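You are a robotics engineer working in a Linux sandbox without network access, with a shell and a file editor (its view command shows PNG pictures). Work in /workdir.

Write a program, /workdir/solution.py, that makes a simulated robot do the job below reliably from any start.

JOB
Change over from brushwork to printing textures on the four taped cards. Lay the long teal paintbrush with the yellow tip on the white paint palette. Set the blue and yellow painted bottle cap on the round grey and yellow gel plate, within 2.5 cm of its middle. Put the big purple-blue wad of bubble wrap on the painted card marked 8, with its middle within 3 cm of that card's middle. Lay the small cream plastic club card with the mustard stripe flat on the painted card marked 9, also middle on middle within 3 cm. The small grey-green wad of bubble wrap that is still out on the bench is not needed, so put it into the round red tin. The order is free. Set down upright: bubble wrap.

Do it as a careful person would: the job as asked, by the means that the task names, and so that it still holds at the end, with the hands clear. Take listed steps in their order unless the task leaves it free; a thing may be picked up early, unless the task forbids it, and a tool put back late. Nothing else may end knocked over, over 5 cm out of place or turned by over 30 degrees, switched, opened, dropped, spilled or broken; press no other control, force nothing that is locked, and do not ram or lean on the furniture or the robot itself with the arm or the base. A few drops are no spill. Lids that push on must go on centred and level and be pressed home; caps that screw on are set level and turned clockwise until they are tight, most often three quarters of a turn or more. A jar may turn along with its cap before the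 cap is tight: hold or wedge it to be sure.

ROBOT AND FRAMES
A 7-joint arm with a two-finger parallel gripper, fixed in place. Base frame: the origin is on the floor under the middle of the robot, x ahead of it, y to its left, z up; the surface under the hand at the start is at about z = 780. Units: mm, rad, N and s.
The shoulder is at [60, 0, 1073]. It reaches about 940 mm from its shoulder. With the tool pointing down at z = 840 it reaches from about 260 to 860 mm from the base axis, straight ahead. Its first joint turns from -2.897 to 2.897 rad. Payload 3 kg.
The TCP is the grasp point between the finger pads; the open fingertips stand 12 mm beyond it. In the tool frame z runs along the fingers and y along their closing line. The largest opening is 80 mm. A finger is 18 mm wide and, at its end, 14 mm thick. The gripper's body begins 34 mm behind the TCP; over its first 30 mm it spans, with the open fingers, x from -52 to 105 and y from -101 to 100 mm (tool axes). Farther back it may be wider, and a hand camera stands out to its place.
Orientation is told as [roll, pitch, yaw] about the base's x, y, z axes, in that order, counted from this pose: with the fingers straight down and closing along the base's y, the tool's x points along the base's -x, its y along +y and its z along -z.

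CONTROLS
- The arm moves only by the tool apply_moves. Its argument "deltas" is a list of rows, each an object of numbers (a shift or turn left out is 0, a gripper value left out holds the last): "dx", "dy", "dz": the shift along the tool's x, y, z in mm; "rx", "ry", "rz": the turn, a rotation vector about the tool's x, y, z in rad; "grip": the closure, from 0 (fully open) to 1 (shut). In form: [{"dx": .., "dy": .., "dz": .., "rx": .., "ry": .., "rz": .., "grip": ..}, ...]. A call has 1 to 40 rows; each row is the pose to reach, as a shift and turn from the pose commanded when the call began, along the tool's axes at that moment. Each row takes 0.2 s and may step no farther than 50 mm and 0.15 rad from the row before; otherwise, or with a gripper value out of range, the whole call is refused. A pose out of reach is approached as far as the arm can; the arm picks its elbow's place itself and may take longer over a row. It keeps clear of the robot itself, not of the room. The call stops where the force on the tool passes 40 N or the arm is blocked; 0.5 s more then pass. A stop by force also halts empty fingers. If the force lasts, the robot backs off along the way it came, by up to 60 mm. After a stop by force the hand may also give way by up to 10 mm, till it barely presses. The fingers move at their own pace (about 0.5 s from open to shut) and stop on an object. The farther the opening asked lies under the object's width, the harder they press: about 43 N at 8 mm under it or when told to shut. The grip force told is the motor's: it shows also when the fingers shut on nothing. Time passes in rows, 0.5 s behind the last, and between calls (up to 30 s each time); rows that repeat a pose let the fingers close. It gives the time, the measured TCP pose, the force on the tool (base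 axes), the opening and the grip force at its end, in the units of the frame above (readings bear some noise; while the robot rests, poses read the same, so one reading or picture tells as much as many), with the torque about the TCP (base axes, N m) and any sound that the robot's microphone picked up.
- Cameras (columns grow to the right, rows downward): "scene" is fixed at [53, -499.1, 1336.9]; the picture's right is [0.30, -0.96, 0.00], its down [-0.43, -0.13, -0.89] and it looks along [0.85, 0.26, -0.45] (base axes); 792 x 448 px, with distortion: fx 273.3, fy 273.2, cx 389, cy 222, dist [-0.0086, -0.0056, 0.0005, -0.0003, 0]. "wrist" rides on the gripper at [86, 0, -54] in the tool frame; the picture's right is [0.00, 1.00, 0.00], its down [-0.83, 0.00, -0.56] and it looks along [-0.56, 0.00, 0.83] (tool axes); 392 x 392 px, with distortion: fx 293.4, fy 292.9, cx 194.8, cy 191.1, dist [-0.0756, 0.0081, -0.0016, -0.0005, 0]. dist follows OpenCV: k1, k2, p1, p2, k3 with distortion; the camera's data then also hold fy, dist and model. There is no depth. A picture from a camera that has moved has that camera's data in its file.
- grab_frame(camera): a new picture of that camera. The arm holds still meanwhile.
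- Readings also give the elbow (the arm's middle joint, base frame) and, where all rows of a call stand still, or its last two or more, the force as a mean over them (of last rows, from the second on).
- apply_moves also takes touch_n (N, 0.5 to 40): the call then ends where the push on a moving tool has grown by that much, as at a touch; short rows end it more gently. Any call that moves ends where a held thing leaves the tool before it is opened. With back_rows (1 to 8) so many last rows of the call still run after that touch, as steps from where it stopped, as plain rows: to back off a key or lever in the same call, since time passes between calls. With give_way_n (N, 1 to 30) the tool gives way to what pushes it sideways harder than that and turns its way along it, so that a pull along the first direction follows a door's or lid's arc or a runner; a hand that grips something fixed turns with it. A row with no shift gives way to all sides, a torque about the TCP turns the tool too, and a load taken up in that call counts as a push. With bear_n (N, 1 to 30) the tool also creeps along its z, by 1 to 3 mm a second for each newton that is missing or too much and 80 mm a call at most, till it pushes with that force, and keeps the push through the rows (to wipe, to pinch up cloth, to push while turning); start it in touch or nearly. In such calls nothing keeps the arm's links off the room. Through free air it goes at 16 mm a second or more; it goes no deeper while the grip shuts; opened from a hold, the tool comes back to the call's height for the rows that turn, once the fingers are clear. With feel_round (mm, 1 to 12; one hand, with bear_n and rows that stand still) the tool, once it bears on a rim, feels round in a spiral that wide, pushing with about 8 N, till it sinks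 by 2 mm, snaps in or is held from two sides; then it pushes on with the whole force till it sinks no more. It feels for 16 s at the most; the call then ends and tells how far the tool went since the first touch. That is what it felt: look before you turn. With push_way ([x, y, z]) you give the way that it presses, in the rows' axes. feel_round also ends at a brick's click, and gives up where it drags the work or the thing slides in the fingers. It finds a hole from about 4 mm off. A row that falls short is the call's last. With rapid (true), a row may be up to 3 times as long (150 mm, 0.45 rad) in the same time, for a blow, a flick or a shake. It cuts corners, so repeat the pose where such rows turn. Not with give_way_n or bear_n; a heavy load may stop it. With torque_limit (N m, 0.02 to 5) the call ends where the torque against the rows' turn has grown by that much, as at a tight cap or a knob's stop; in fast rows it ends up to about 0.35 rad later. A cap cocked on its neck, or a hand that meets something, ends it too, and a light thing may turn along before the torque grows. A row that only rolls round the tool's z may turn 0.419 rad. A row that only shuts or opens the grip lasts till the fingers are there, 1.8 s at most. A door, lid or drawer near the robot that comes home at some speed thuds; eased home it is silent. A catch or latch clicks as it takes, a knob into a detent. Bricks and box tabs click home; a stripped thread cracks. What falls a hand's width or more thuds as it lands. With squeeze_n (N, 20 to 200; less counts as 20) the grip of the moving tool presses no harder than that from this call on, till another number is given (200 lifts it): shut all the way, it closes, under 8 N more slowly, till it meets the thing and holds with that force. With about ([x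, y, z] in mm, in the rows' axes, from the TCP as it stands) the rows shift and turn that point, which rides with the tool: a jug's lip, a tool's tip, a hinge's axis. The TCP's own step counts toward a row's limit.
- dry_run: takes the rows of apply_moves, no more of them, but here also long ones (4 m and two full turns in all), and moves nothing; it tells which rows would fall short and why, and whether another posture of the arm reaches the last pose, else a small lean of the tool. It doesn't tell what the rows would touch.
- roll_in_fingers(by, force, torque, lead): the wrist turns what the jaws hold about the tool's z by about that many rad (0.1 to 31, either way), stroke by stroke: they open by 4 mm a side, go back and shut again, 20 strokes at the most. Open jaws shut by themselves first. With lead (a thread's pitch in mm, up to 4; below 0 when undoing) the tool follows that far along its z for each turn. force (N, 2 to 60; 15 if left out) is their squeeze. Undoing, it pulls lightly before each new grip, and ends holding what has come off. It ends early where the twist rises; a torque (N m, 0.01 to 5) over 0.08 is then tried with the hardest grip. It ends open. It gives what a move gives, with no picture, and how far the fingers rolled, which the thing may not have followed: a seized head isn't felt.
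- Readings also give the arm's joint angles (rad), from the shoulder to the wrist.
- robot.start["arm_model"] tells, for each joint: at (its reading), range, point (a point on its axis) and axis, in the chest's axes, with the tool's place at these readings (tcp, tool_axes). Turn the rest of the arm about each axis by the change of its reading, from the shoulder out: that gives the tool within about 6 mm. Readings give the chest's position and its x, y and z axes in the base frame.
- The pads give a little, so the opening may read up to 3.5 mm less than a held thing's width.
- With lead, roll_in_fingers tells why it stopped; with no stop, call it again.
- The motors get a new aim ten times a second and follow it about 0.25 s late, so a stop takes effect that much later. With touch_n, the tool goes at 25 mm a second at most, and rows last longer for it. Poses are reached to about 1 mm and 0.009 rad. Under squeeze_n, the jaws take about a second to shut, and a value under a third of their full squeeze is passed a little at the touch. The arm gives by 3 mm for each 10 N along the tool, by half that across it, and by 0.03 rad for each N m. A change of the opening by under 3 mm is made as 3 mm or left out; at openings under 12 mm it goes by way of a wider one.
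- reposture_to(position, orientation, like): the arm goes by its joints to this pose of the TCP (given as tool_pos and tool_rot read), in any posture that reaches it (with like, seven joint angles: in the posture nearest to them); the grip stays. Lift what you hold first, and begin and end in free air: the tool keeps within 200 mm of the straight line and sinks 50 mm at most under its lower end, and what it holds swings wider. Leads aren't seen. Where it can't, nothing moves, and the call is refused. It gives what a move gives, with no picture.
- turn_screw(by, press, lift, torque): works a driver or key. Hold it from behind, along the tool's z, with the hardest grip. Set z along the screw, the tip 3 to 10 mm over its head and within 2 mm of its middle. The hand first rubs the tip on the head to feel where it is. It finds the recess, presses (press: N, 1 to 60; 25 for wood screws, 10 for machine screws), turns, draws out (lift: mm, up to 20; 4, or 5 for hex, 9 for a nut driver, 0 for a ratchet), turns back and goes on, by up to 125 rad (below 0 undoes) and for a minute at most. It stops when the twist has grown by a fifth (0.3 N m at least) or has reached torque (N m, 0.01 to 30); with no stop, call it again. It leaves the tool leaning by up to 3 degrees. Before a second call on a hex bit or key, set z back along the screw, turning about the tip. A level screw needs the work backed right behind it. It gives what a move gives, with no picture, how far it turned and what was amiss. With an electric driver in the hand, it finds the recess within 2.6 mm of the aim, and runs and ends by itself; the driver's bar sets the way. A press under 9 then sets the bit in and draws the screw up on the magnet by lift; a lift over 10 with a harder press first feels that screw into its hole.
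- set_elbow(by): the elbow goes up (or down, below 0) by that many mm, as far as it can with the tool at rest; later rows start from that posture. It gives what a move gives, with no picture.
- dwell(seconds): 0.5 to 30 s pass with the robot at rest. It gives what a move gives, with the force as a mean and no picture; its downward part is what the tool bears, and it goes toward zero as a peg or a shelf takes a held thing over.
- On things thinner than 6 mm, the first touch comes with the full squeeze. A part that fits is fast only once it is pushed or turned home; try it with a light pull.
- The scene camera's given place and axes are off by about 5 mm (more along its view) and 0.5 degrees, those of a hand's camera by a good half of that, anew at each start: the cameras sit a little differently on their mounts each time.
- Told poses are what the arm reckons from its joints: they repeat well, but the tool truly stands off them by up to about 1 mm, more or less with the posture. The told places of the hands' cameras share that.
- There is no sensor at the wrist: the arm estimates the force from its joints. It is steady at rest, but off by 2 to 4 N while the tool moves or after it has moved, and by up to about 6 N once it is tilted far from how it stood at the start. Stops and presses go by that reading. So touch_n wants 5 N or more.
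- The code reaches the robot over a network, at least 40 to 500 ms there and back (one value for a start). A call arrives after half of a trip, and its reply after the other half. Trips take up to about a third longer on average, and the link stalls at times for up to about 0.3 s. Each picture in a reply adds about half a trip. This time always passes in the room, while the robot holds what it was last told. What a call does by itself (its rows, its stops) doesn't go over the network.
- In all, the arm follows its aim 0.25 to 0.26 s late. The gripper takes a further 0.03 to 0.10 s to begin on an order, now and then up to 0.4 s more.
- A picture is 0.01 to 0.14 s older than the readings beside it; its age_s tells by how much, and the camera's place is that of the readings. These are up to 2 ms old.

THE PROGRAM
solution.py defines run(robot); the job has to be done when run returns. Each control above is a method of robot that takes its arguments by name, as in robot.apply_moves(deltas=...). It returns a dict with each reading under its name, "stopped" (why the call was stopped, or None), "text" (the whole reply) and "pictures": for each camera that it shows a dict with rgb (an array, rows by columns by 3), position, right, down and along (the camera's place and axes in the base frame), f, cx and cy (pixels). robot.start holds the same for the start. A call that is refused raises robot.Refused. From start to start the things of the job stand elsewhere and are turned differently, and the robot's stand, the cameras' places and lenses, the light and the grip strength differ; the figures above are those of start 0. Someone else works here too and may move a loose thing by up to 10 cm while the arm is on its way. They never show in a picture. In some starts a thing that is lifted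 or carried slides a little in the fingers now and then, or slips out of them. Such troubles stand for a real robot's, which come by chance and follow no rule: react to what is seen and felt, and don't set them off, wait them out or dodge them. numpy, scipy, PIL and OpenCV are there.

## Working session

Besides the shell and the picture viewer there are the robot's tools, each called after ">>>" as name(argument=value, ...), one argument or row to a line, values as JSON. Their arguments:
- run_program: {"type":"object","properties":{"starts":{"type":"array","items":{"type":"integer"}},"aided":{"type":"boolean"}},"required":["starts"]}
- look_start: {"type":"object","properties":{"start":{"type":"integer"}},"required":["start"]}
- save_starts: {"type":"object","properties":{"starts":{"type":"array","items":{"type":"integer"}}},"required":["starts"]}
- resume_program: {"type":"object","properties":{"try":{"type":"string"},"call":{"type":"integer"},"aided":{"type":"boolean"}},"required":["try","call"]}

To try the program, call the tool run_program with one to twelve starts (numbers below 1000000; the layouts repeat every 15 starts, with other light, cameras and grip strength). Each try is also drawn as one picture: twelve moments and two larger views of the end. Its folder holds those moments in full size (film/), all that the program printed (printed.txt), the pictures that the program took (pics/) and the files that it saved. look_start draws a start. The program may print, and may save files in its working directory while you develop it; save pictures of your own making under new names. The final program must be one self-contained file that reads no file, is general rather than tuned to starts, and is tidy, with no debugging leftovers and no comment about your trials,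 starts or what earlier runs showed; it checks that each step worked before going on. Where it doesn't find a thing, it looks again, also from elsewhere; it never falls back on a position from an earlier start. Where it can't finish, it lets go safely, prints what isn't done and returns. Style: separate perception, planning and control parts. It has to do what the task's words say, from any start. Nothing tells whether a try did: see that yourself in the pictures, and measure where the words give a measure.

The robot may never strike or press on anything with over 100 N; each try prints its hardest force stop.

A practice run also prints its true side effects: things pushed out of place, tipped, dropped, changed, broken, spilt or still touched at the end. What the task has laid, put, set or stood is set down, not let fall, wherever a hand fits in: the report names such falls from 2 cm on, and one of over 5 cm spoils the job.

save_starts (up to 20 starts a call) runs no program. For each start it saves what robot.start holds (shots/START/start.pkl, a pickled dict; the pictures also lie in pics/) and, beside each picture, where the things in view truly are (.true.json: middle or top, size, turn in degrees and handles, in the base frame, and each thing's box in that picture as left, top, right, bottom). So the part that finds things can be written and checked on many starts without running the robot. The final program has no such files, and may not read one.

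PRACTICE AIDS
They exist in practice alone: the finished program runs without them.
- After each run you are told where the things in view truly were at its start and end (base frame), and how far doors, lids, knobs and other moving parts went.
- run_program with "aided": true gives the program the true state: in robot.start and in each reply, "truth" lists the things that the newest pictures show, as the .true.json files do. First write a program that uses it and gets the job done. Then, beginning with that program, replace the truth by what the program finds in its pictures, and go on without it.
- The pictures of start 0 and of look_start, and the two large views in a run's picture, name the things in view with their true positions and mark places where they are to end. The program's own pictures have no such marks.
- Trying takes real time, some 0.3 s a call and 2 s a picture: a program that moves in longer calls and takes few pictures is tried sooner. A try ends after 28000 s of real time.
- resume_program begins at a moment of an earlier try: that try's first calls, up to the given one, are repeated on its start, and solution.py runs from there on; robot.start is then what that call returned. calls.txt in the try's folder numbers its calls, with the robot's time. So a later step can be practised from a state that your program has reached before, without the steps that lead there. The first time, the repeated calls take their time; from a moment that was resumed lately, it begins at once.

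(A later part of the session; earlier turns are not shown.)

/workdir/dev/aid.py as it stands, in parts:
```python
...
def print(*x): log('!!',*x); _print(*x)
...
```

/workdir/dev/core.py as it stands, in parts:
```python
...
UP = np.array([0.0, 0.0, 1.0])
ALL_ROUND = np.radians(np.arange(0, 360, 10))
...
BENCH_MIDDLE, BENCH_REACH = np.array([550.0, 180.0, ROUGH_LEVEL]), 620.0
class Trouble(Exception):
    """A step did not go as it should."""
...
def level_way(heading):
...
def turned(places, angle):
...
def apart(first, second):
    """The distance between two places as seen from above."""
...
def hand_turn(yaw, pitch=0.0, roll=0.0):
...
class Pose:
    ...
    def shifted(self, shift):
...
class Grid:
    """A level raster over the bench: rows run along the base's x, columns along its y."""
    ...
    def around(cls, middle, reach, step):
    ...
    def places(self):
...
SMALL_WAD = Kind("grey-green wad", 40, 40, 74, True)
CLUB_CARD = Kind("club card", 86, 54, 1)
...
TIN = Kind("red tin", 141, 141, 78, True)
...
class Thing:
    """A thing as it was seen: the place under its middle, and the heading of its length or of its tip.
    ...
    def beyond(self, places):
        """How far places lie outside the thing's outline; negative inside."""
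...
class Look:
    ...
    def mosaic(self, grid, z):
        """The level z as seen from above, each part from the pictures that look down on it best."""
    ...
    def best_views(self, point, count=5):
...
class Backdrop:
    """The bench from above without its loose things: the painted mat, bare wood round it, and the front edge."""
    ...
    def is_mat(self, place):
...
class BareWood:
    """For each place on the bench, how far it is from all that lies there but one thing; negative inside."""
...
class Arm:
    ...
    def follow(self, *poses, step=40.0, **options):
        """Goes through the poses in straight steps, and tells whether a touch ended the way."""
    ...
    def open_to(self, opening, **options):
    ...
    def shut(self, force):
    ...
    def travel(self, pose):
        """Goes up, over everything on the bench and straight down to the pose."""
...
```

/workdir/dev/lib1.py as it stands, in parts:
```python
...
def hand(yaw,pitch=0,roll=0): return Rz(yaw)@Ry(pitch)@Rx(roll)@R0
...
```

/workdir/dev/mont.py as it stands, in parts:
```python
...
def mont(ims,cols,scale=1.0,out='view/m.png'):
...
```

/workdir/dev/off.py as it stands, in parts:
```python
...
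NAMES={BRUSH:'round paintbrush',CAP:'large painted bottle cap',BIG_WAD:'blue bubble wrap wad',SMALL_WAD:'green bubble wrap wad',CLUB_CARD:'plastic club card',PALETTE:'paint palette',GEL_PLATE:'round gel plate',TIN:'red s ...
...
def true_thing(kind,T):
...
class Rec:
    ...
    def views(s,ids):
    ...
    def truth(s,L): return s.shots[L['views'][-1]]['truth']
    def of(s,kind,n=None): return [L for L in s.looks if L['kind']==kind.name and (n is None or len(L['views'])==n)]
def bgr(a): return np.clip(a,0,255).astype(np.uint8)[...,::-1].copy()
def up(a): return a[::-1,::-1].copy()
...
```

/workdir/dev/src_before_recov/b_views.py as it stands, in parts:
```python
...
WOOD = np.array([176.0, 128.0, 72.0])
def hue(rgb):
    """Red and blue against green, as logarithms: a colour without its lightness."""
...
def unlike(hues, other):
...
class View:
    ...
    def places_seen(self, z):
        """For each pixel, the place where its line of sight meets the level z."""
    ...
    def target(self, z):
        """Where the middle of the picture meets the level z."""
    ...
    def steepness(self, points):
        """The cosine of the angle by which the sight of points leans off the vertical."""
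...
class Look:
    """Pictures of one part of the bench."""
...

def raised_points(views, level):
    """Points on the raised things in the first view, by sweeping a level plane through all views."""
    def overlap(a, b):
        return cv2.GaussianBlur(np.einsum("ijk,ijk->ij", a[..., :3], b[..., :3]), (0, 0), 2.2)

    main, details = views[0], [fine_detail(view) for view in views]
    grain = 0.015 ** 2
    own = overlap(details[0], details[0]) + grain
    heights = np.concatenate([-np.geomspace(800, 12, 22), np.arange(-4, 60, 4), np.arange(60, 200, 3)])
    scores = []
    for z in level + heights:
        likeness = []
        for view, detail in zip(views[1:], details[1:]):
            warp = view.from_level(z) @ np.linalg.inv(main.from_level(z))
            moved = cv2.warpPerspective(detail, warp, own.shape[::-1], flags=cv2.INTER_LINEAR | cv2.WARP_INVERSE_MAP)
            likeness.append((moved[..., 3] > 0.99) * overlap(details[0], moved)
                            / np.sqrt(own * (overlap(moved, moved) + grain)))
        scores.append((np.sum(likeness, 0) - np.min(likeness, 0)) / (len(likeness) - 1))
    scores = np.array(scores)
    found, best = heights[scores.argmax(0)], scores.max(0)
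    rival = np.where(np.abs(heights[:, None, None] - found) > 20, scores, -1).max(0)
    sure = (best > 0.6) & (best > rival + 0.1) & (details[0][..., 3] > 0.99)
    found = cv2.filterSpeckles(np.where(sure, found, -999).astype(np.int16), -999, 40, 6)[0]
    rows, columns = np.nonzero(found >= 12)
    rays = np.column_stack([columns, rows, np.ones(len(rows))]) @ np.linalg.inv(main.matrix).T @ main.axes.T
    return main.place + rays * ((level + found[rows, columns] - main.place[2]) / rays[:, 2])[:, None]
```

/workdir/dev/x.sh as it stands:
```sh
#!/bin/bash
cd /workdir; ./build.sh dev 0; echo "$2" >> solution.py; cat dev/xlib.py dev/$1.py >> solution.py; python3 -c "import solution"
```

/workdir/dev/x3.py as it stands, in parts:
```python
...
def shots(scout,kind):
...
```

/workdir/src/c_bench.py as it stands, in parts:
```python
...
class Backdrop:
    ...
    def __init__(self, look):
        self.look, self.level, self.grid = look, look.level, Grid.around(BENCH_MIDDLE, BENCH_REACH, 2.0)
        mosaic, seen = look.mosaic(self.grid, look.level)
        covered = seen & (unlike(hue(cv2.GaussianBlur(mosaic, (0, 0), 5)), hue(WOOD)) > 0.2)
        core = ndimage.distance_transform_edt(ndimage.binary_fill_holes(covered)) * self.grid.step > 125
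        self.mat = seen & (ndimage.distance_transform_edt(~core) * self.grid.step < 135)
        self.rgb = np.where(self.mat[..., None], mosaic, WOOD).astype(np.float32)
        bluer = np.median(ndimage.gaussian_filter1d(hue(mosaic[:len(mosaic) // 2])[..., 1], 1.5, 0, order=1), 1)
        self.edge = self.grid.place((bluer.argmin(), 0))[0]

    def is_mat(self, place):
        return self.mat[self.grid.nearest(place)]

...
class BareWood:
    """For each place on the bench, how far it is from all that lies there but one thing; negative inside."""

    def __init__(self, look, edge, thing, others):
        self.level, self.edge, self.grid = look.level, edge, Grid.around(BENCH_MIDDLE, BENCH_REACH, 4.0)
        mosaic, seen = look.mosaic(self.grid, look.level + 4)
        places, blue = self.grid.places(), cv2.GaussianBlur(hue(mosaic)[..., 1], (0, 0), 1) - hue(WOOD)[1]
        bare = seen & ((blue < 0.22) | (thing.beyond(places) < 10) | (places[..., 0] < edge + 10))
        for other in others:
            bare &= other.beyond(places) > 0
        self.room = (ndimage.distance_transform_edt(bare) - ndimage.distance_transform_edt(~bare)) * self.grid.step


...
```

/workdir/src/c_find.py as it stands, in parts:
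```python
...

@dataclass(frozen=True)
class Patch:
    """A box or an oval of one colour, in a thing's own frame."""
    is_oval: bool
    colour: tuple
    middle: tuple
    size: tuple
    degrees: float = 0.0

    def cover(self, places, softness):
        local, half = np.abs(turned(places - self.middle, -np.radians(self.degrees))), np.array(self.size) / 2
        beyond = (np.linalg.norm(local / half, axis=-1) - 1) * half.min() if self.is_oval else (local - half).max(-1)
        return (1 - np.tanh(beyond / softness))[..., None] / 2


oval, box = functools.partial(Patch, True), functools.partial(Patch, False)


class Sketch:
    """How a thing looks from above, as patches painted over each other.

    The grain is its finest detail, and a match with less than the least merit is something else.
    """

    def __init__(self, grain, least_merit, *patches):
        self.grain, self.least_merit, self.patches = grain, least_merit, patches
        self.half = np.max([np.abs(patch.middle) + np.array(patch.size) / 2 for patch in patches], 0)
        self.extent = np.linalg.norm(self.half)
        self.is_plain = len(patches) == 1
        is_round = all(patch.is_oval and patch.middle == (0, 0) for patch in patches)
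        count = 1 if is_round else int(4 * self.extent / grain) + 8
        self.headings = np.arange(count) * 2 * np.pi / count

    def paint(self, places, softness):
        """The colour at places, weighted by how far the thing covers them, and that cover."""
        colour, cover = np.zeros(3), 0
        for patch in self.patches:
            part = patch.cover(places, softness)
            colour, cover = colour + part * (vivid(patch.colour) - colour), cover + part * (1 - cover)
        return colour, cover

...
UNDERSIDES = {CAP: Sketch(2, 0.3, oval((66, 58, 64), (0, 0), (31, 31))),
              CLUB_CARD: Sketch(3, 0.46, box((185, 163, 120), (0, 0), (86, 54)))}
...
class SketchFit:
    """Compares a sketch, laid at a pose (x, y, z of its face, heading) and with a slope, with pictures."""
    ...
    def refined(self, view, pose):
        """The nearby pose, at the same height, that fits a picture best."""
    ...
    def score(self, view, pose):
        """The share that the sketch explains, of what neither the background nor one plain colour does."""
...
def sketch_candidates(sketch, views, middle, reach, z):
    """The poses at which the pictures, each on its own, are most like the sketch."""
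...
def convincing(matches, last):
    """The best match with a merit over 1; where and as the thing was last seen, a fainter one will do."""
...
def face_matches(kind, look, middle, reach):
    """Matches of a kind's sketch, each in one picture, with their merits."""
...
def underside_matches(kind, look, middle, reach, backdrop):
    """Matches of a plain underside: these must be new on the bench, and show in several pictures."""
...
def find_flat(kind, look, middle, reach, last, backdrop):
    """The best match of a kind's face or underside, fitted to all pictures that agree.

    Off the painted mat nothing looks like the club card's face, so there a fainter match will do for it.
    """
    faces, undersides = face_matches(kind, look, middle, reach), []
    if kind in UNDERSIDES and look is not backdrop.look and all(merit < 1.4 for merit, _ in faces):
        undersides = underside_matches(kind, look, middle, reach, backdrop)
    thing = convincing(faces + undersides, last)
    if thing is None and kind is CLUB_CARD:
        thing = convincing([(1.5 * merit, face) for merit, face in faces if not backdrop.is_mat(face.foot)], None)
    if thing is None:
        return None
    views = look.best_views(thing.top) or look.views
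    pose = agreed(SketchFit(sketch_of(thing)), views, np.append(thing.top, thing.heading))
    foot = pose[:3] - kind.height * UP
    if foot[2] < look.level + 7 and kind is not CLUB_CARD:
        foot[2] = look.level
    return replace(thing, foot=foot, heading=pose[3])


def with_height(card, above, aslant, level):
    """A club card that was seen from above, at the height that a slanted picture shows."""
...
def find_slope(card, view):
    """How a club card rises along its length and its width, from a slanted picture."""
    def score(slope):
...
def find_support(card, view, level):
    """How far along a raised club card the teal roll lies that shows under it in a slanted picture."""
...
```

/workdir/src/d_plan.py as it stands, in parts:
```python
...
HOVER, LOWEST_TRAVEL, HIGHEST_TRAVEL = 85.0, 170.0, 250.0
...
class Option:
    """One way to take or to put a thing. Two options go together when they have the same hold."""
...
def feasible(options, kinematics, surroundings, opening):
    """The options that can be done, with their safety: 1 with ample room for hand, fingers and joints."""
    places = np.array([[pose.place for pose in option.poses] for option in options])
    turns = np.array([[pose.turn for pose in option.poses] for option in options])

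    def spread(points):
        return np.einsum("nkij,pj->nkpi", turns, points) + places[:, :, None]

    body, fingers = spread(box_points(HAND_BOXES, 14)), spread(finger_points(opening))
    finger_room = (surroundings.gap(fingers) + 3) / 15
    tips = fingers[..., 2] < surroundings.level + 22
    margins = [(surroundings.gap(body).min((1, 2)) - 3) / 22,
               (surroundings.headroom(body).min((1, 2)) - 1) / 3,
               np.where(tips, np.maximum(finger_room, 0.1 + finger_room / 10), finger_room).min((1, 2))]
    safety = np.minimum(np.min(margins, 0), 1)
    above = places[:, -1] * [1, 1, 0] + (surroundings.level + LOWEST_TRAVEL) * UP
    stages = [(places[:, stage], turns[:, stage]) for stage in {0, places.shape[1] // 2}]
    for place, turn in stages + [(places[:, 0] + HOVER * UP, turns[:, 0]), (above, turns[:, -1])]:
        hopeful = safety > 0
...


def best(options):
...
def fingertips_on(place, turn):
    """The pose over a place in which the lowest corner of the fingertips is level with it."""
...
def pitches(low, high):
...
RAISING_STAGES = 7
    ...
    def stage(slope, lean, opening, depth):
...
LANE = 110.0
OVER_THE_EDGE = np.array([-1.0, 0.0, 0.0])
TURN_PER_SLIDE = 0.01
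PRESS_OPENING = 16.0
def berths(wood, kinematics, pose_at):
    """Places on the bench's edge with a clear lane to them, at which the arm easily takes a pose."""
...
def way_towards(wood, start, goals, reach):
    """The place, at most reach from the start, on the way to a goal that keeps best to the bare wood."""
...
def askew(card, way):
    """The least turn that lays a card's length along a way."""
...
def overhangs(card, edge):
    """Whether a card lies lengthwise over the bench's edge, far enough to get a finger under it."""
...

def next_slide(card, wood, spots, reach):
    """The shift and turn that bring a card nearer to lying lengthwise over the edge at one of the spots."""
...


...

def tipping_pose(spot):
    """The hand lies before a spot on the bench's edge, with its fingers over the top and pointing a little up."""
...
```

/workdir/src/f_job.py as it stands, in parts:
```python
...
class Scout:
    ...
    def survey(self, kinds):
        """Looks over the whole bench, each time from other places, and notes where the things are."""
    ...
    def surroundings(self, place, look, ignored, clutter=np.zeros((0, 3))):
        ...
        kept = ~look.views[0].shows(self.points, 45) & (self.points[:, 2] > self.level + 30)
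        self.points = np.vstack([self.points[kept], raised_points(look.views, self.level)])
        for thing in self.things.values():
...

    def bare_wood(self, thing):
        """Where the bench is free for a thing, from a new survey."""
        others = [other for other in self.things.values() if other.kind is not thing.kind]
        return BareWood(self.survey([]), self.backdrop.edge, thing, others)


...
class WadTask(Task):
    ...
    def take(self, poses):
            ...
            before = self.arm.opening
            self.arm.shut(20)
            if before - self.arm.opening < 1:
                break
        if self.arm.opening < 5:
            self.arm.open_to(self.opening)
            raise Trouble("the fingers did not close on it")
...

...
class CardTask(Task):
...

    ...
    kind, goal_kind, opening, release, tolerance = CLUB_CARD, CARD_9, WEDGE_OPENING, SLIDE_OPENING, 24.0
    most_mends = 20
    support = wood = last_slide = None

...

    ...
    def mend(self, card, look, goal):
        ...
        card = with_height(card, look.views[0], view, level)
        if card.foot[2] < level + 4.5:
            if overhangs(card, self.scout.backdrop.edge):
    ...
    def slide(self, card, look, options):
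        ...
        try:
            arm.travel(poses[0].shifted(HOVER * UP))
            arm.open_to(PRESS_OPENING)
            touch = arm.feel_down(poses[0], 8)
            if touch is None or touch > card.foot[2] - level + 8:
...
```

View /workdir/view/m.png

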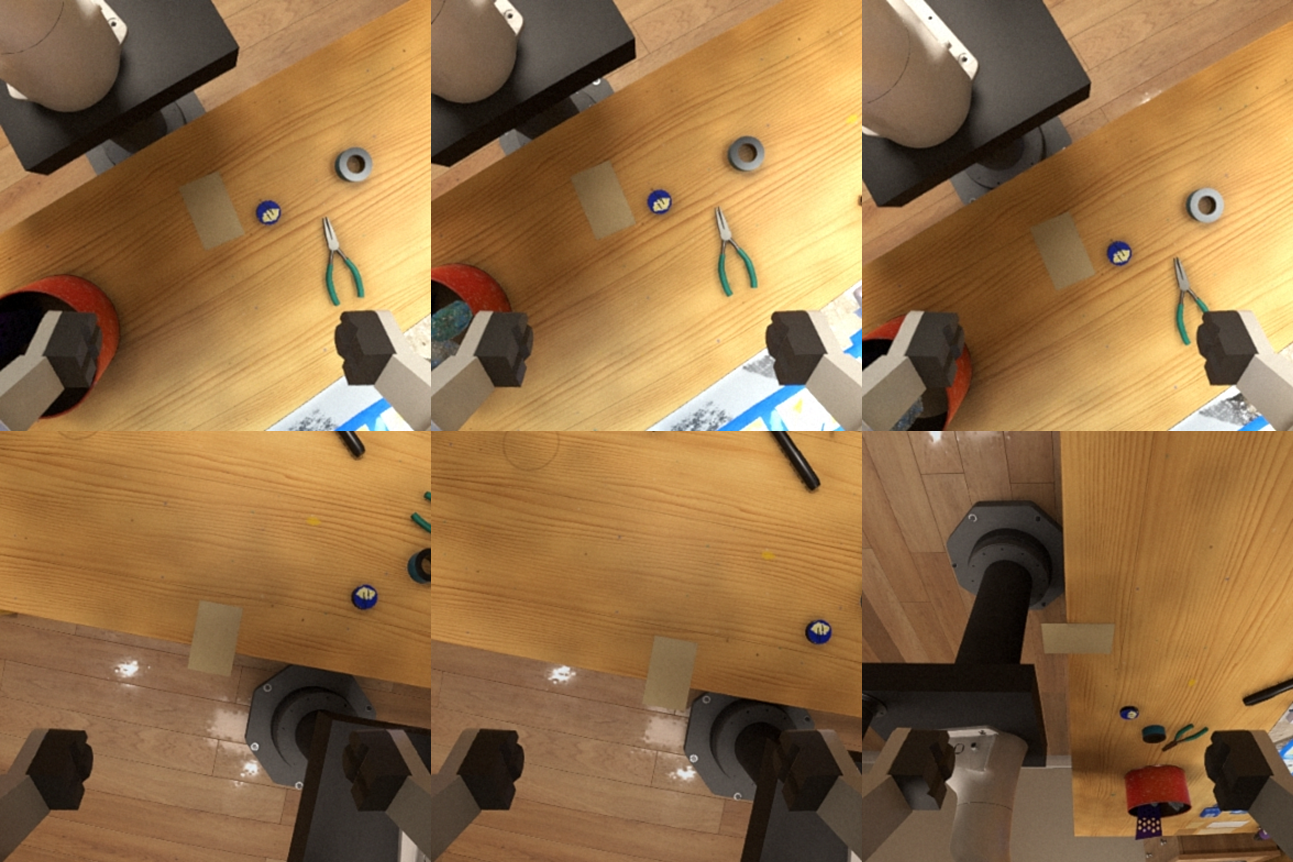

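```bash
cd /workdir; cat > dev/v7.py <<'E'
exec(open('dev/off.py').read())
cv2.setNumThreads(1)
for d,pick in (('runs/036_start71',lambda Ls:[Ls[-2],[L for L in Ls if not L['thing']][0]]),('runs/036_start72',lambda Ls:[L for L in Ls if not L['thing']][:1])):
    r=Rec(d); bd=Backdrop(r.look(r.looks[0])); print(d,'edge',bd.edge)
    for L in pick(r.of(CLUB_CARD,5)):
        look=r.look(L); t=r.truth(L)['plastic club card']; print(t['centre'],L['middle'])
        sketch=UNDERSIDES[CLUB_CARD]; fit=SketchFit(sketch)
        for likeness,view,pose in sketch_candidates(sketch,look.views,L['middle'],170,L['middle'][2]+1)[:6]:
            pose=fit.refined(view,pose); earlier=bd.look.best_views(pose[:3]); olds=sketch_candidates(sketch,earlier,pose,12,pose[2]) if earlier else []
            print('  %.2f'%likeness,pose.round(),'olds',np.round([o for o,*_ in olds][:3],2),np.round([fit.score(o,pose) for o in look.best_views(pose[:3])],2))
E
python3 dev/v7.py; grep -h -A3 "0.49 .* w 2[123].*touch_n': 5" runs/03[2456]*/log.txt | grep squeeze | cut -c1-120; grep -h "squeeze" runs/032*/log.txt | grep "0\.4[89]\|-0\.4[89]" | cut -c1-110 | head -20
```

```text
runs/036_start71 edge 228.0
[424.0, 50.0, 781.0] [423.06  51.8  780.74]
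  0.52 [423.  51. 782.   0.] olds [0.06 0.05 0.04] [0.93 0.89 0.94 0.92 0.93]
  0.51 [423.  52. 782.   0.] olds [0.06 0.05 0.04] [0.93 0.88 0.94 0.92 0.93]
  0.51 [423.  51. 782.   0.] olds [0.06 0.05 0.04] [0.92 0.89 0.94 0.92 0.93]
  0.51 [423.  51. 782.   0.] olds [0.06 0.05 0.04] [0.93 0.89 0.94 0.92 0.93]
  0.51 [423.  51. 782.   0.] olds [0.06 0.05 0.04] [0.93 0.89 0.94 0.92 0.93]
  0.18 [463. 219. 782.   3.] olds [0.22 0.2  0.19] [0.62 0.63 0.67 0.63 0.72]
[342.0, 68.0, 781.0] [342.91  69.93 780.74]
  0.45 [339.  69. 782.   3.] olds [0.05 0.05] [0.8  0.81 0.78 0.83 0.81]
  0.43 [339.  69. 782.   3.] olds [0.05 0.05] [0.8  0.81 0.78 0.83 0.81]
  0.43 [339.  69. 782.   3.] olds [0.05 0.05] [0.8  0.81 0.78 0.83 0.81]
  0.42 [339.  69. 782.   3.] olds [0.05 0.05] [0.8  0.81 0.78 0.82 0.81]
  0.42 [338.  69. 782.   3.] olds [0.05 0.05] [0.79 0.81 0.78 0.82 0.8 ]
  0.30 [202. 143. 782.   2.] olds [0.26 0.19] [-0.89 -1.4  -1.57 -1.27 -0.79]
runs/036_start72 edge 230.0
[257.0, 395.0, 781.0] [727.3 -43.2 781.1]
  0.34 [641.   1. 782.   5.] olds [0.3  0.18 0.17] [0.78 0.87 0.77 0.73 0.74]
  0.27 [ 601. -157.  782.    2.] olds [0.21 0.19 0.11] [0.9  0.95 0.96]
  0.25 [640.   6. 782.   5.] olds [0.18 0.16] [0.77 0.76 0.86 0.72 0.72]
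  0.24 [640.   3. 782.   5.] olds [0.31 0.18 0.17] [0.78 0.76 0.86 0.72 0.72]
  0.24 [ 600. -146.  782.    2.] olds [0.2  0.19 0.11] [0.87 0.94 0.94 0.95 0.94]
  0.23 [631.  96. 782.   2.] olds [0.22 0.22 0.21] [-0.27 -0.29 -0.28 -0.28 -0.35]
293 apply [331.1, 321.5, 806.0] [ 0.5   0.   -3.14] F [-1.2, -1.5, 10.9] w 15.7 21.1 {'squeeze_n': 20}  
266 apply [330.9, 306.3, 805.9] [ 0.5   0.   -3.13] F [-1.5, -2.2, 7.9] w 15.6 18.3 {'squeeze_n': 20}  
167 apply [379.1, 246.2, 805.4] [ 0.5   0.   -3.12] F [0.4, -1.3, 6.3] w 16.2 17.0 {'squeeze_n': 20}  
199 apply [430.9, 120.2, 806.9] [-0.5 -0.   0. ] F [-0.1, -0.3, 7.7] w 15.6 18.6 {'squeeze_n': 20}  
200 apply [378.8, 272.5, 805.6] [-0.5   0.01  0.01] F [1.5, -2.6, 9.6] w 15.5 18.6 {'squeeze_n': 20}  
200 apply [380.6, 169.7, 805.7] [-0.5  -0.    0.01] F [-1.6, 1.6, 7.8] w 16.0 17.6 {'squeeze_n': 20}  
263 apply [428.4, 73.0, 853.4] [ 0.48  0.   -3.14] F [1.8, 1.4, -0.4] w 1.0 11.6 {'squeeze_n': 20}  
359 apply [431.8, 72.6, 854.6] [ 0.48 -0.01 -3.14] F [-0.9, 1.4, 4.9] w 0.8 12.2 {'squeeze_n': 20}  
289 apply [380.4, 170.2, 805.7] [ 0.49  0.   -3.14] F [-1.1, -0.6, 6.0] w 16.1 15.7 {'squeeze_n': 20}  
294 apply [379.7, 119.5, 853.2] [ 0.48  0.   -3.14] F [-0.7, 0.6, -0.6] w 0.8 22.8 {'squeeze_n': 20}  
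297 apply [329.8, 121.6, 852.6] [0.48 0.01 3.14] F [0.3, 2.1, 1.2] w 0.6 31.0 {'squeeze_n': 20}  
298 apply [330.6, 272.5, 852.6] [ 0.48  0.   -3.13] F [-1.4, -0.4, 0.8] w 0.9 14.3 {'squeeze_n': 20}  
367 apply [380.1, 220.6, 853.4] [ 0.48  0.   -3.14] F [-1.1, 1.4, 0.5] w 1.0 15.3 {'squeeze_n': 20}  
```

```bash
cd /workdir; grep -H "squeeze" runs/0[23]*/log.txt | awk -F'[][]' '{split($2,p,", "); split($4,r," "); if ((r[1]>0.45||r[1]<-0.45) && p[3]<815) print}' | sed 's/F \[.*\] w/w/' | cut -c6-110; cat > dev/v8.py <<'E'
exec(open('dev/off.py').read())
cv2.setNumThreads(1)
for d in ('runs/036_start71','runs/035_start67','runs/036_start72'):
    r=Rec(d); bd=Backdrop(r.look(r.looks[0]))
    for L in r.of(CLUB_CARD,13)[1:7]:
        t=r.truth(L)['plastic club card']; ms=underside_matches(CLUB_CARD,r.look(L),L['middle'],L['reach'],bd)
        print(d,[(round(float(m),2),th.foot[:2].round().tolist(),bool(bd.is_mat(th.foot))) for m,th in ms if m>0.3 and apart(th.foot,t['centre'])>30], 'true %.2f'%max([m for m,th in ms if apart(th.foot,t['centre'])<30],default=0))
E
python3 dev/v8.py
```

```text
020_start39/log.txt:329 apply [427.7, 71.5, 805.6] [0.5 0.  0. ] w 15.8 20.2 {'squeeze_n': 20}  
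020_start47/log.txt:257 apply [330.6, 320.7, 805.7] [ 0.5  -0.   -3.14] w 15.7 17.5 {'squeeze_n': 20}  
020_start48/log.txt:257 apply [432.1, 222.4, 805.7] [ 0.49 -0.   -3.13] w 15.8 18.3 {'squeeze_n': 20}  
020_start53/log.txt:293 apply [381.8, 272.2, 805.0] [ 0.5  -0.   -3.14] w 16.9 15.1 {'squeeze_n': 20}  
021_start39/log.txt:255 apply [418.8, 32.0, 802.7] [ 0.49  0.01 -0.22] w 0.0 0.3 {'squeeze_n': 20}  
021_start39/log.txt:489 apply [419.1, 33.2, 802.9] [ 0.49  0.   -0.22] w 0.0 7.8 {'squeeze_n': 20}  
021_start39/log.txt:595 apply [418.3, 32.4, 802.9] [ 0.49  0.   -0.21] w 0.0 5.4 {'squeeze_n': 20}  
022_start54/log.txt:257 apply [431.7, 122.0, 805.8] [ 0.5  -0.   -3.13] w 14.7 18.1 {'squeeze_n': 20}  
022_start55/log.txt:483 apply [431.2, 124.8, 806.2] [ 0.49  0.   -3.13] w 13.9 18.5 {'squeeze_n': 20}  
022_start56/log.txt:258 apply [381.8, 270.9, 806.0] [ 0.49  0.   -3.13] w 16.1 17.0 {'squeeze_n': 20}  
022_start57/log.txt:286 apply [382.5, 170.6, 805.0] [ 0.49 -0.   -3.14] w 16.8 17.9 {'squeeze_n': 20}  
022_start58/log.txt:285 apply [331.1, 172.3, 805.8] [ 0.5   0.   -3.13] w 15.7 21.9 {'squeeze_n': 20}  
022_start59/log.txt:303 apply [379.6, 269.5, 805.6] [ 0.5   0.   -3.14] w 15.7 17.8 {'squeeze_n': 20}  
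023_start0/log.txt:22 apply [383.3, 99.5, 805.0] [0.5 0.  0. ] w 14.4 18.1 {'squeeze_n': 20}  
025_start55/log.txt:41 apply [430.9, 125.4, 806.1] [-0.49 -0.    0.01] w 13.7 19.6 {'squeeze_n': 20}  
028_start0/log.txt:151 apply [383.0, 102.0, 805.0] [ 0.5 -0.   0. ] w 16.1 19.1 {'squeeze_n': 20}  
029_start58/log.txt:91 apply [331.0, 173.0, 806.0] [ 0.5  -0.   -3.14] w 15.0 21.7 {'squeeze_n': 20}  
031_start58/log.txt:84 apply [331.1, 172.0, 805.8] [ 0.5   0.01 -3.12] w 15.7 22.1 {'squeeze_n': 20}  
031_start63/log.txt:84 apply [433.2, 223.2, 805.8] [-0.5  -0.01  0.01] w 15.1 17.3 {'squeeze_n': 20}  
031_start63/log.txt:210 apply [274.3, 462.0, 788.7] [-0.49  0.    1.42] w 18.1 17.8 {'squeeze_n': 20}  
032_start39/log.txt:258 apply [430.2, 121.2, 806.0] [ 0.5   0.   -3.14] w 12.5 19.5 {'squeeze_n': 20}  
032_start55/log.txt:354 apply [431.8, 122.6, 805.8] [ 0.5   0.   -3.14] w 15.3 19.4 {'squeeze_n': 20}  
032_start60/log.txt:289 apply [380.4, 170.2, 805.7] [ 0.49  0.   -3.14] w 16.1 15.7 {'squeeze_n': 20}  
032_start61/log.txt:292 apply [330.3, 169.9, 806.0] [ 0.5  -0.   -3.14] w 15.7 16.2 {'squeeze_n': 20}  
032_start62/log.txt:293 apply [331.1, 321.5, 806.0] [ 0.5   0.   -3.14] w 15.7 21.1 {'squeeze_n': 20}  
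032_start64/log.txt:362 apply [381.7, 270.3, 805.6] [ 0.5   0.   -3.14] w 15.9 15.7 {'squeeze_n': 20}  
034_start66/log.txt:266 apply [330.9, 306.3, 805.9] [ 0.5   0.   -3.13] w 15.6 18.3 {'squeeze_n': 20}  
035_start69/log.txt:595 apply [261.7, 396.5, 788.1] [ 0.5   0.   -1.66] w 15.0 20.0 {'squeeze_n': 20}  
036_start67/log.txt:417 apply [162.5, 401.6, 789.1] [ 0.5   0.   -1.59] w 15.9 17.2 {'squeeze_n': 20}  
036_start68/log.txt:167 apply [379.1, 246.2, 805.4] [ 0.5   0.   -3.12] w 16.2 17.0 {'squeeze_n': 20}  
036_start70/log.txt:199 apply [430.9, 120.2, 806.9] [-0.5 -0.   0. ] w 15.6 18.6 {'squeeze_n': 20}  
036_start70/log.txt:601 apply [267.7, 388.9, 789.0] [ 0.5   0.   -1.73] w 17.7 16.7 {'squeeze_n': 20}  
036_start71/log.txt:200 apply [378.8, 272.5, 805.6] [-0.5   0.01  0.01] w 15.5 18.6 {'squeeze_n': 20}  
036_start72/log.txt:200 apply [380.6, 169.7, 805.7] [-0.5  -0.    0.01] w 16.0 17.6 {'squeeze_n': 20}  
036_start72/log.txt:603 apply [213.7, 394.5, 786.9] [ 0.48  0.01 -1.62] w 0.0 4.5 {'squeeze_n': 20}  
runs/036_start71 [] true 0.68
runs/036_start71 [] true 0.79
runs/036_start71 [] true 0.76
runs/036_start71 [] true 0.62
runs/036_start71 [] true 0.73
runs/036_start71 [] true 0.79
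runs/035_start67 [] true -0.45
runs/035_start67 [] true -0.13
runs/035_start67 [] true -0.32
runs/035_start67 [] true 0.00
runs/035_start67 [(0.62, [874.0, 62.0], True)] true 0.00
runs/035_start67 [] true 0.00
runs/036_start72 [] true 1.02
```

```bash
cd /workdir; cat > dev/v9.py <<'E'
exec(open('dev/off.py').read())
ims=[]
for d in ('runs/036_start71','runs/036_start72','runs/036_start70'):
    r=Rec(d); look=r.look(r.looks[0]); bd=Backdrop(look); g=bd.grid
    m=look.mosaic(g,r.level)[0]; im=bgr(m)
    cs,_=cv2.findContours(bd.mat.astype(np.uint8),cv2.RETR_LIST,cv2.CHAIN_APPROX_NONE); cv2.drawContours(im,cs,-1,(0,0,255),1)
    t=true_thing(CLUB_CARD,r.shots[0]['truth']); w=BareWood(look,bd.edge,t,[])
    room=cv2.resize(w.room.astype(np.float32),im.shape[1::-1]); cs,_=cv2.findContours((room<0).astype(np.uint8),cv2.RETR_LIST,cv2.CHAIN_APPROX_NONE); cv2.drawContours(im,cs,-1,(0,255,0),1)
    ims.append(up(im)[100:520,60:560])
mont(ims,3,1.0)
E
python3 dev/v9.py
```

```text
(no output)
```

View /workdir/view/m.png

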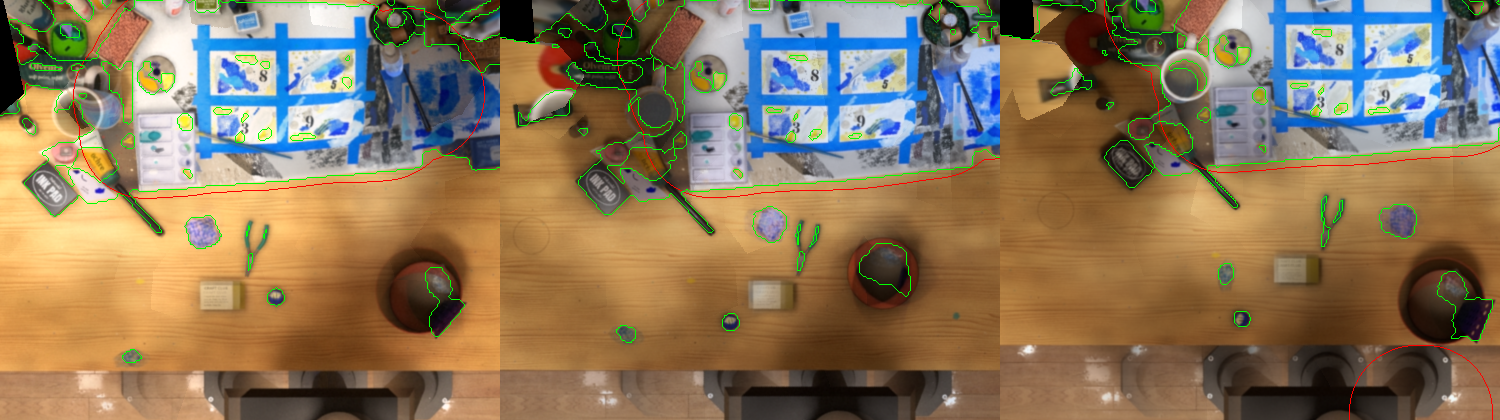

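```bash
cd /workdir; cp -r src dev/src_before_shove; python3 - <<'E'
def sub(p,a,b):
    s=open(p).read(); assert s.count(a)==1,(p,a,s.count(a)); open(p,'w').write(s.replace(a,b))
B,F,P,J,V='src/c_bench.py','src/c_find.py','src/d_plan.py','src/f_job.py','src/b_views.py'
sub(B,'''        covered = seen & (unlike(hue(cv2.GaussianBlur(mosaic, (0, 0), 5)), hue(WOOD)) > 0.2)
''','''        bluer = np.median(ndimage.gaussian_filter1d(hue(mosaic[:len(mosaic) // 2])[..., 1], 1.5, 0, order=1), 1)
        self.edge = self.grid.place((bluer.argmin(), 0))[0]
        covered = seen & (unlike(hue(cv2.GaussianBlur(mosaic, (0, 0), 5)), hue(WOOD)) > 0.2)
        covered[:bluer.argmin()] = False
''')
sub(B,'''.astype(np.float32)
        bluer = np.median(ndimage.gaussian_filter1d(hue(mosaic[:len(mosaic) // 2])[..., 1], 1.5, 0, order=1), 1)
        self.edge = self.grid.place((bluer.argmin(), 0))[0]
''','''.astype(np.float32)
''')
sub(B,'''    """For each place on the bench, how far it is from all that lies there but one thing; negative inside."""

    def __init__(self, look, edge, thing, others):
        self.level, self.edge, self.grid = look.level, edge, Grid.around(BENCH_MIDDLE, BENCH_REACH, 4.0)
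''','''    """The room for one thing: each place's distance from the mat and from obstacles, negative inside them."""

    def __init__(self, look, backdrop, thing, others):
        self.level, self.edge, self.grid = look.level, backdrop.edge, Grid.around(BENCH_MIDDLE, BENCH_REACH, 4.0)
''')
sub(B,'''(places[..., 0] < edge + 10))
        for other in others:
            bare &= other.beyond(places) > 0
''','''(places[..., 0] < self.edge + 10))
        taken = np.any([other.beyond(places) < 0 for other in others if other.kind.height], 0)
        self.obstacles = places[taken | ~(bare | backdrop.mat[::2, ::2])]
        bare &= ~taken
''')
sub(V,'''def raised_points(views, level):
    """Points on the raised things in the first view, by sweeping a level plane through all views."""
''','''def raised_points(views, level, edge):
    """Points on the raised things in the first view, by sweeping a level plane through all views.

    The bench's long, straight edge matches itself at any height, so it is left out.
    """
''')
sub(V,'''    found = cv2.filterSpeckles(''','''    sure &= np.abs(cv2.undistort(main.places_seen(level), main.matrix, main.lens)[..., 0] - edge) > 14
    found = cv2.filterSpeckles(''')
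sub(J,'raised_points(look.views, self.level)','raised_points(look.views, self.level, self.backdrop.edge)')
sub(F,'''    Off the painted mat nothing looks like the club card's face, so there a fainter match will do for it.
    """
    faces, undersides = face_matches(kind, look, middle, reach), []
    if kind in UNDERSIDES and look is not backdrop.look and all(merit < 1.4 for merit, _ in faces):
        undersides = underside_matches(kind, look, middle, reach, backdrop)
    thing = convincing(faces + undersides, last)
    if thing is None and kind is CLUB_CARD:
        thing = convincing([(1.5 * merit, face) for merit, face in faces if not backdrop.is_mat(face.foot)], None)
''','''    Off the painted mat nothing else looks like the club card, so there a fainter match will do for it.
    """
    matches = face_matches(kind, look, middle, reach)
    if kind in UNDERSIDES and look is not backdrop.look and all(merit < 1.4 for merit, _ in matches):
        matches += underside_matches(kind, look, middle, reach, backdrop)
    thing = convincing(matches, last)
    if thing is None and kind is CLUB_CARD:
        thing = convincing([(1.7 * merit, card) for merit, card in matches if not backdrop.is_mat(card.foot)], None)
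''')
sub(P,'''for stage in {0, places.shape[1] // 2}]''','''for stage in {0, places.shape[1] // 2, places.shape[1] - 1}]''')
s=open(P).read(); i=s.index('def next_slide('); j=s.index('def tipping_pose(')
s=s[:i]+'''@dataclass(frozen=True)
class Slide:
    """The fingertips press on a spot of a card, and shift and turn it."""
    spot: np.ndarray
    shift: np.ndarray
    turn: float = 0.0
    cost: float = 0.0

    def options(self, level):
        place = np.append(self.spot[:2], level + 2)
        return [Option([fingertips_on(place + part * self.shift, hand_turn(yaw + part * self.turn, pitch))
                        for part in (0, 0.5, 1)], pitch, abs(pitch))
                for yaw, pitch in itertools.product(ALL_ROUND, pitches(-16, 40))]

    def shove(self, card, obstacles):
        """How far the card would push what lies in its way."""
        stages = [replace(card, foot=card.foot + part * self.shift, heading=card.heading + part * self.turn)
                  for part in np.linspace(0.1, 1, 10)]
        return np.mean([np.sum(stage.beyond(obstacles) < 3) > 2 for stage in stages]) * np.linalg.norm(self.shift)


def harmless(slides, card, wood):
    """The slides that run a card into next to nothing, the best first."""
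    obstacles = wood.obstacles[apart(wood.obstacles, card.foot) < 240]
    shoves = [(slide.shove(card, obstacles), slide) for slide in slides]
    return [slide for shove, slide in sorted(shoves, key=lambda pair: pair[0] / 5 + pair[1].cost) if shove < 10]


def slides_to_edge(card, wood, spots, reach):
    """Slides that bring a card nearer to lying lengthwise over the edge at one of the spots."""
    inside, turn = card.foot[0] - wood.edge, askew(card, OVER_THE_EDGE)
    if inside < LANE + 25 and min(abs(spot[1] - card.foot[1]) for spot in spots) < 25:
        shift = (inside - (12 if abs(turn) < 0.2 + 0.005 * inside else LANE + 50)) * OVER_THE_EDGE
    else:
        shift = way_towards(wood, card.foot, [spot - LANE * OVER_THE_EDGE for spot in spots], reach) - card.foot
        turn = askew(card, shift)
    slides = []
    for aside, part, (wish, cost) in itertools.product(np.radians([0, 25, -25, 50, -50]), (1, 0.5),
                                                       ((turn, 0.0), (0.0, 0.3), (-turn, 0.6))):
        way, most = np.append(part * turned(shift[:2], aside), 0), TURN_PER_SLIDE * part * np.linalg.norm(shift)
        slides.append(Slide(card.foot, way, np.clip(wish, -most, most), cost + abs(aside) + 1 - part))
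    return slides


def slides_downhill(card, slope):
    """Slides that draw a card, by its leading end, off what it leans on; any way will do without a known slope."""
    ways = [level_way(heading)[:2] for heading in ALL_ROUND[::3]]
    return [Slide(card.foot[:2] + turned(np.clip(60 * way, [-34, -18], [34, 18]), card.heading),
                  np.append(70 * turned(way, card.heading), 0), cost=way @ slope)
            for way in ways if way @ slope <= -0.8 * np.linalg.norm(slope)]


'''+s[j:]
open(P,'w').write(s)
sub(J,'''    def bare_wood(self, thing):
        """Where the bench is free for a thing, from a new survey."""
        others = [other for other in self.things.values() if other.kind is not thing.kind]
        return BareWood(self.survey([]), self.backdrop.edge, thing, others)
''','''    def bare_wood(self, thing, look=None):
        """Where the bench is free for a thing, from a look or else from a new survey."""
        others = [other for other in self.things.values() if other.kind is not thing.kind]
        return BareWood(look or self.survey([]), self.backdrop, thing, others)
''')
s=open(J).read(); i=s.index('        if card.foot[2] < level + 4.5:'); j=s.index('        try:\n            arm.travel(poses[0].shifted(HOVER * UP))\n            arm.open_to(PRESS_OPENING)')
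s=s[:i]+'''        if card.foot[2] < level + (4.5 if self.scout.backdrop.is_mat(card.foot) else 3):
            if overhangs(card, self.scout.backdrop.edge):
                return False
            self.slide(card, look, self.slides_onward(card, goal))
            return True
        slope = find_slope(card, view)
        if np.linalg.norm(slope) < 0.15 and card.foot[2] > level + 11:
            self.support = find_support(card, view, level)
            return False
        if not self.draws_left:
            raise Trouble("it does not come off what it lies on")
        self.slide(card, look, slides_downhill(card, slope))
        self.draws_left -= 1
        return True

    def check_slide(self, card):
        if self.last_slide:
            start, shift = self.last_slide
            if (card.foot - start) @ shift < 0.25 * shift @ shift and np.linalg.norm(shift) > 10:
                raise Trouble("it does not slide")

    def slides_onward(self, card, goal):
        """A flat card goes towards the bench's edge, or to the goal's middle if it is inside the goal's tapes."""
        reach = 18 if self.scout.backdrop.is_mat(card.foot) else 90
        if goal.beyond(card.foot) < 0:
            way, self.has_fallen = (goal.foot - card.foot) * [1, 1, 0], False
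            return [Slide(card.foot, way * reach / max(np.linalg.norm(way), reach))]
        self.wood = self.wood or self.scout.bare_wood(card)
        return slides_to_edge(card, self.wood, berths(self.wood, self.arm.kinematics, edge_pose), reach)

    def slide(self, card, look, slides):
        """Does the best slide that harms nothing and leaves room for the hand."""
        surroundings = self.scout.surroundings(card.foot, look, [self.kind])
        for slide in harmless(slides, card, self.scout.bare_wood(card, look)):
            options = self.feasible(slide.options(self.scout.level), surroundings, PRESS_OPENING)
            if options:
                return self.draw(card, best(options).poses, slide.shift)
        raise Trouble("there is no free way to slide it")

    def draw(self, card, poses, shift):
        arm, level = self.arm, self.scout.level
'''+s[j:]
open(J,'w').write(s)
sub(J,'''    most_mends = 20
''','''    most_mends, draws_left = 20, 4
''')
sub(J,'''        arm.shut(20)
        arm.follow(*poses[-RAISING_STAGES:], step=4)
''','''        arm.shut(20)
        if arm.opening < 6:
            raise Trouble("the fingers did not close on it")
        arm.follow(*poses[-RAISING_STAGES:], step=4)
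''')
E
cat > dev/v10.py <<'E'
exec(open('dev/off.py').read())
cv2.setNumThreads(1)
for d in ('runs/036_start67','runs/036_start72','runs/036_start70'):
    r=Rec(d); bd=Backdrop(r.look(r.looks[0])); wood=None
    for L in r.of(CLUB_CARD,5):
        k=L['views'][-1]+1
        if not L['thing'] or k>=len(r.shots): continue
        T=r.truth(L); t=T['plastic club card']; v=r.views([k])[0]; foot=L['thing'][0]
        if not 0.55<v.steepness(foot)<0.8 or apart(v.target(780),foot)>20: continue
        card=Thing(CLUB_CARD,foot,L['thing'][1],upturned=t['tilt']>90); look=r.look(L)
        card=with_height(card,look.views[0],v,r.level); others=[true_thing(k,T) for k in NAMES if k is not CLUB_CARD and true_thing(k,T)]
        local=BareWood(look,bd,card,others); h=card.foot[2]-r.level; mat=bd.is_mat(card.foot)
        if h>=(4.5 if mat else 3):
            slope=find_slope(card,v); S=slides_downhill(card,slope); tag=f'slope {slope}'
        else:
            if wood is None:
                ks=[i for i in range(k+1,k+14)]; wood=BareWood(Look(r.views(ks),r.level),bd,card,others)
            S=slides_to_edge(card,wood,berths(wood,r.kin,edge_pose),18 if mat else 90); tag='flat'
        H=harmless(S,card,local)
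        print(d[9:],t['centre'],t['yaw'],t['tilt'],'h %.1f'%h,mat,tag,len(S),len(H),H and (H[0].shift[:2].round(),round(float(H[0].turn),2),round(float(H[0].cost),2)))
E
python3 dev/v10.py | sed 's/array//g'
```

```text
start67 [330.0, 248.0, 794.0] -89.0 18 h 14.4 False slope [-0.3  0. ] 3 0 []
start67 [396.0, 250.0, 792.0] -101.0 15 h 12.6 False slope [-0.17  0.1 ] 3 0 []
start67 [429.0, 227.0, 790.0] -101.0 12 h 8.9 False slope [-0.17  0.1 ] 3 1 (([-12., -69.]), 0.0, -0.17)
start67 [433.0, 176.0, 785.0] -98.0 5 h 4.1 False slope [-0.09  0.05] 3 2 (([ -9., -69.]), 0.0, -0.09)
start67 [369.0, 239.0, 785.0] -47.0 6 h 4.3 False slope [-0.15  0.26] 3 0 []
start67 [301.0, 302.0, 785.0] -44.0 6 h 4.0 False slope [-0.05  0.09] 3 1 (([-48., -51.]), 0.0, -0.09)
start67 [289.0, 396.0, 786.0] -79.0 6 h 4.0 False slope [-0.09  0.05] 3 3 (([-22., -66.]), 0.0, -0.1)
start67 [340.0, 394.0, 786.0] -51.0 6 h 2.3 False flat 30 25 (([-51.,  -3.]), 0.51, 0.0)
start67 [290.0, 399.0, 786.0] -22.0 6 h 4.1 False slope [-0.09  0.05] 3 3 (([ 43., -56.]), 0.0, -0.1)
start67 [195.0, 399.0, 781.0] -1.0 0 h -1.6 False flat 30 30 (([-3.,  0.]), 0.02, 0.0)
start67 [195.0, 399.0, 781.0] -1.0 0 h -0.9 False flat 30 30 (([-3.,  0.]), 0.03, 0.0)
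start72 [380.0, 137.0, 797.0] -90.0 0 h 13.4 False slope [0. 0.] 12 8 (([  0., -70.]), 0.0, 0.0)
start72 [648.0, 50.0, 783.0] -117.0 179 h 0.1 True flat 30 30 (([-14., -13.]), -0.19, 0.0)
start72 [641.0, 43.0, 783.0] -121.0 179 h 0.2 True flat 30 30 (([-14., -14.]), -0.19, 0.0)
start72 [634.0, 36.0, 783.0] -128.0 179 h 0.1 True flat 30 30 (([-19.,  -6.]), -0.2, 0.0)
start72 [624.0, 32.0, 782.0] -132.0 179 h 0.4 True flat 30 30 (([-20.,  -3.]), -0.21, 0.0)
start72 [609.0, 29.0, 782.0] -138.0 178 h -0.0 True flat 30 30 (([-22.,   0.]), -0.22, 0.0)
start72 [592.0, 29.0, 782.0] -149.0 179 h -0.0 True flat 30 30 (([-21.,   8.]), -0.22, 0.0)
start72 [576.0, 36.0, 782.0] -158.0 179 h -0.4 False flat 30 13 (([11., 93.]), 0.93, 0.44)
start72 [561.0, 111.0, 781.0] -173.0 179 h -0.7 False flat 30 12 (([-65.,  66.]), -0.91, 0.0)
start72 [507.0, 169.0, 781.0] 157.0 180 h -1.9 False flat 30 19 (([-65.,  64.]), -0.38, 0.0)
start72 [400.0, 280.0, 781.0] 136.0 180 h -2.3 False flat 30 27 (([-61.,  69.]), -0.09, 0.0)
start72 [352.0, 338.0, 781.0] 132.0 180 h -2.1 False flat 30 30 (([-12.,  59.]), -0.53, 0.0)
start72 [340.0, 383.0, 781.0] 110.0 180 h -2.3 False flat 30 30 (([51.,  0.]), 0.51, 0.0)
start72 [388.0, 384.0, 781.0] 136.0 180 h -2.0 False flat 30 30 (([-49.,  14.]), 0.49, 0.0)
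start72 [344.0, 393.0, 781.0] 156.0 180 h -2.3 False flat 30 30 (([-100.,    0.]), 0.43, 0.0)
start72 [248.0, 395.0, 781.0] 177.0 180 h -2.3 False flat 30 30 (([-5.,  0.]), 0.05, 0.0)
start72 [244.0, 394.0, 781.0] 180.0 180 h -2.3 False flat 30 30 (([-1.,  0.]), 0.0, 0.0)
start72 [244.0, 394.0, 781.0] 180.0 180 h -1.9 False flat 30 30 (([-1.,  0.]), 0.0, 0.0)
start70 [430.0, 87.0, 797.0] -90.0 0 h 14.2 False slope [0. 0.] 12 10 (([  0., -70.]), 0.0, 0.0)
start70 [695.0, -76.0, 783.0] -73.0 1 h 0.2 True flat 30 30 (([-22.,   1.]), 0.22, 0.0)
start70 [681.0, -76.0, 782.0] -68.0 0 h -0.2 True flat 30 30 (([-20.,   0.]), 0.2, 0.0)
start70 [665.0, -76.0, 782.0] -60.0 2 h -0.1 True flat 30 30 (([-19.,   1.]), 0.19, 0.0)
start70 [651.0, -76.0, 782.0] -51.0 1 h -0.8 True flat 30 30 (([-21.,   5.]), 0.22, 0.0)
start70 [637.0, -72.0, 782.0] -46.0 1 h -0.3 False flat 30 24 (([-92.,  13.]), 0.66, 0.0)
start70 [555.0, -56.0, 781.0] -18.0 0 h -2.1 False flat 30 21 (([-89.,  33.]), -0.04, 0.0)
start70 [477.0, -29.0, 781.0] -20.0 0 h -1.9 False flat 30 20 (([-72.,  58.]), -0.32, 0.0)
start70 [358.0, 84.0, 781.0] -42.0 0 h -1.3 False flat 30 6 (([ 1., 45.]), -0.45, 0.94)
start70 [395.0, 159.0, 781.0] -90.0 0 h -0.8 False flat 30 21 (([-6., 94.]), 0.05, 0.0)
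start70 [392.0, 242.0, 781.0] -87.0 0 h -1.1 False flat 30 30 (([-3., 90.]), -0.02, 0.0)
start70 [391.0, 324.0, 781.0] -88.0 0 h -1.8 False flat 30 30 (([-1., 57.]), -0.02, 0.0)
start70 [391.0, 376.0, 781.0] -89.0 0 h -1.6 False flat 30 30 (([49.,  0.]), 0.49, 0.0)
start70 [438.0, 375.0, 781.0] -62.0 0 h -1.4 False flat 30 30 (([-48.,   5.]), 0.49, 0.0)
start70 [392.0, 380.0, 781.0] -40.0 0 h -0.9 False flat 30 30 (([-101.,    0.]), 0.7, 0.0)
```

```bash
cd /workdir; python3 - <<'E'
def sub(p,a,b):
    s=open(p).read(); assert s.count(a)==1,(p,a,s.count(a)); open(p,'w').write(s.replace(a,b))
P,J='src/d_plan.py','src/f_job.py'
sub(P,'def slides_downhill(card, slope):','def slides_downhill(card, slope, reach):')
sub(P,'np.append(70 * turned(way, card.heading), 0)','np.append(reach * turned(way, card.heading), 0)')
sub(J,'''        if card.foot[2] < level + (4.5 if self.scout.backdrop.is_mat(card.foot) else 3):
''','''        flat, reach = (4.0, 18.0) if self.scout.backdrop.is_mat(card.foot) else (2.0, 75.0)
        if card.foot[2] < level + flat:
''')
sub(J,'self.slides_onward(card, goal))','self.slides_onward(card, goal, reach))')
sub(J,'slides_downhill(card, slope))','slides_downhill(card, slope, reach))')
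sub(J,'def slides_onward(self, card, goal):','def slides_onward(self, card, goal, reach):')
sub(J,'''        reach = 18 if self.scout.backdrop.is_mat(card.foot) else 90
''','')
E
cat > dev/v11.py <<'E'
exec(open('dev/off.py').read())
for d,kind in (('runs/036_start72',CLUB_CARD),('runs/036_start67',SMALL_WAD),('runs/036_start71',SMALL_WAD),('runs/036_start67',TIN)):
    r=Rec(d); bd=Backdrop(r.look(r.looks[0])); L=r.of(kind,5)[-1 if kind is CLUB_CARD else 0]; look=r.look(L)
    for e in (-1000,bd.edge):
        P=raised_points(look.views,r.level,e); t=true_thing(TIN,r.truth(L)); w=true_thing(kind,r.truth(L))
        Q=P[(np.abs(P[:,0]-bd.edge)<60)&(t.beyond(P)>25)&(w.beyond(P)>15)&(np.abs(P[:,1])>130)]; print(d,e,len(P),'phantoms',len(Q),'on tin',(t.beyond(P)<5).sum())
E
python3 dev/v11.py; dev/x.sh x9 "import os; S=int('0'+os.getcwd().partition('start')[2]); DO_WADS=False; CARD='lean' if S<70 or S==73 else 'mat'"
```

```text
runs/036_start72 -1000 442 phantoms 141 on tin 0
runs/036_start72 230.0 301 phantoms 0 on tin 0
runs/036_start67 -1000 7239 phantoms 55 on tin 2248
runs/036_start67 182.0 7209 phantoms 25 on tin 2248
runs/036_start71 -1000 2850 phantoms 52 on tin 0
runs/036_start71 228.0 2724 phantoms 0 on tin 0
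runs/036_start67 -1000 10182 phantoms 803 on tin 5542
runs/036_start67 182.0 10162 phantoms 783 on tin 5542
```

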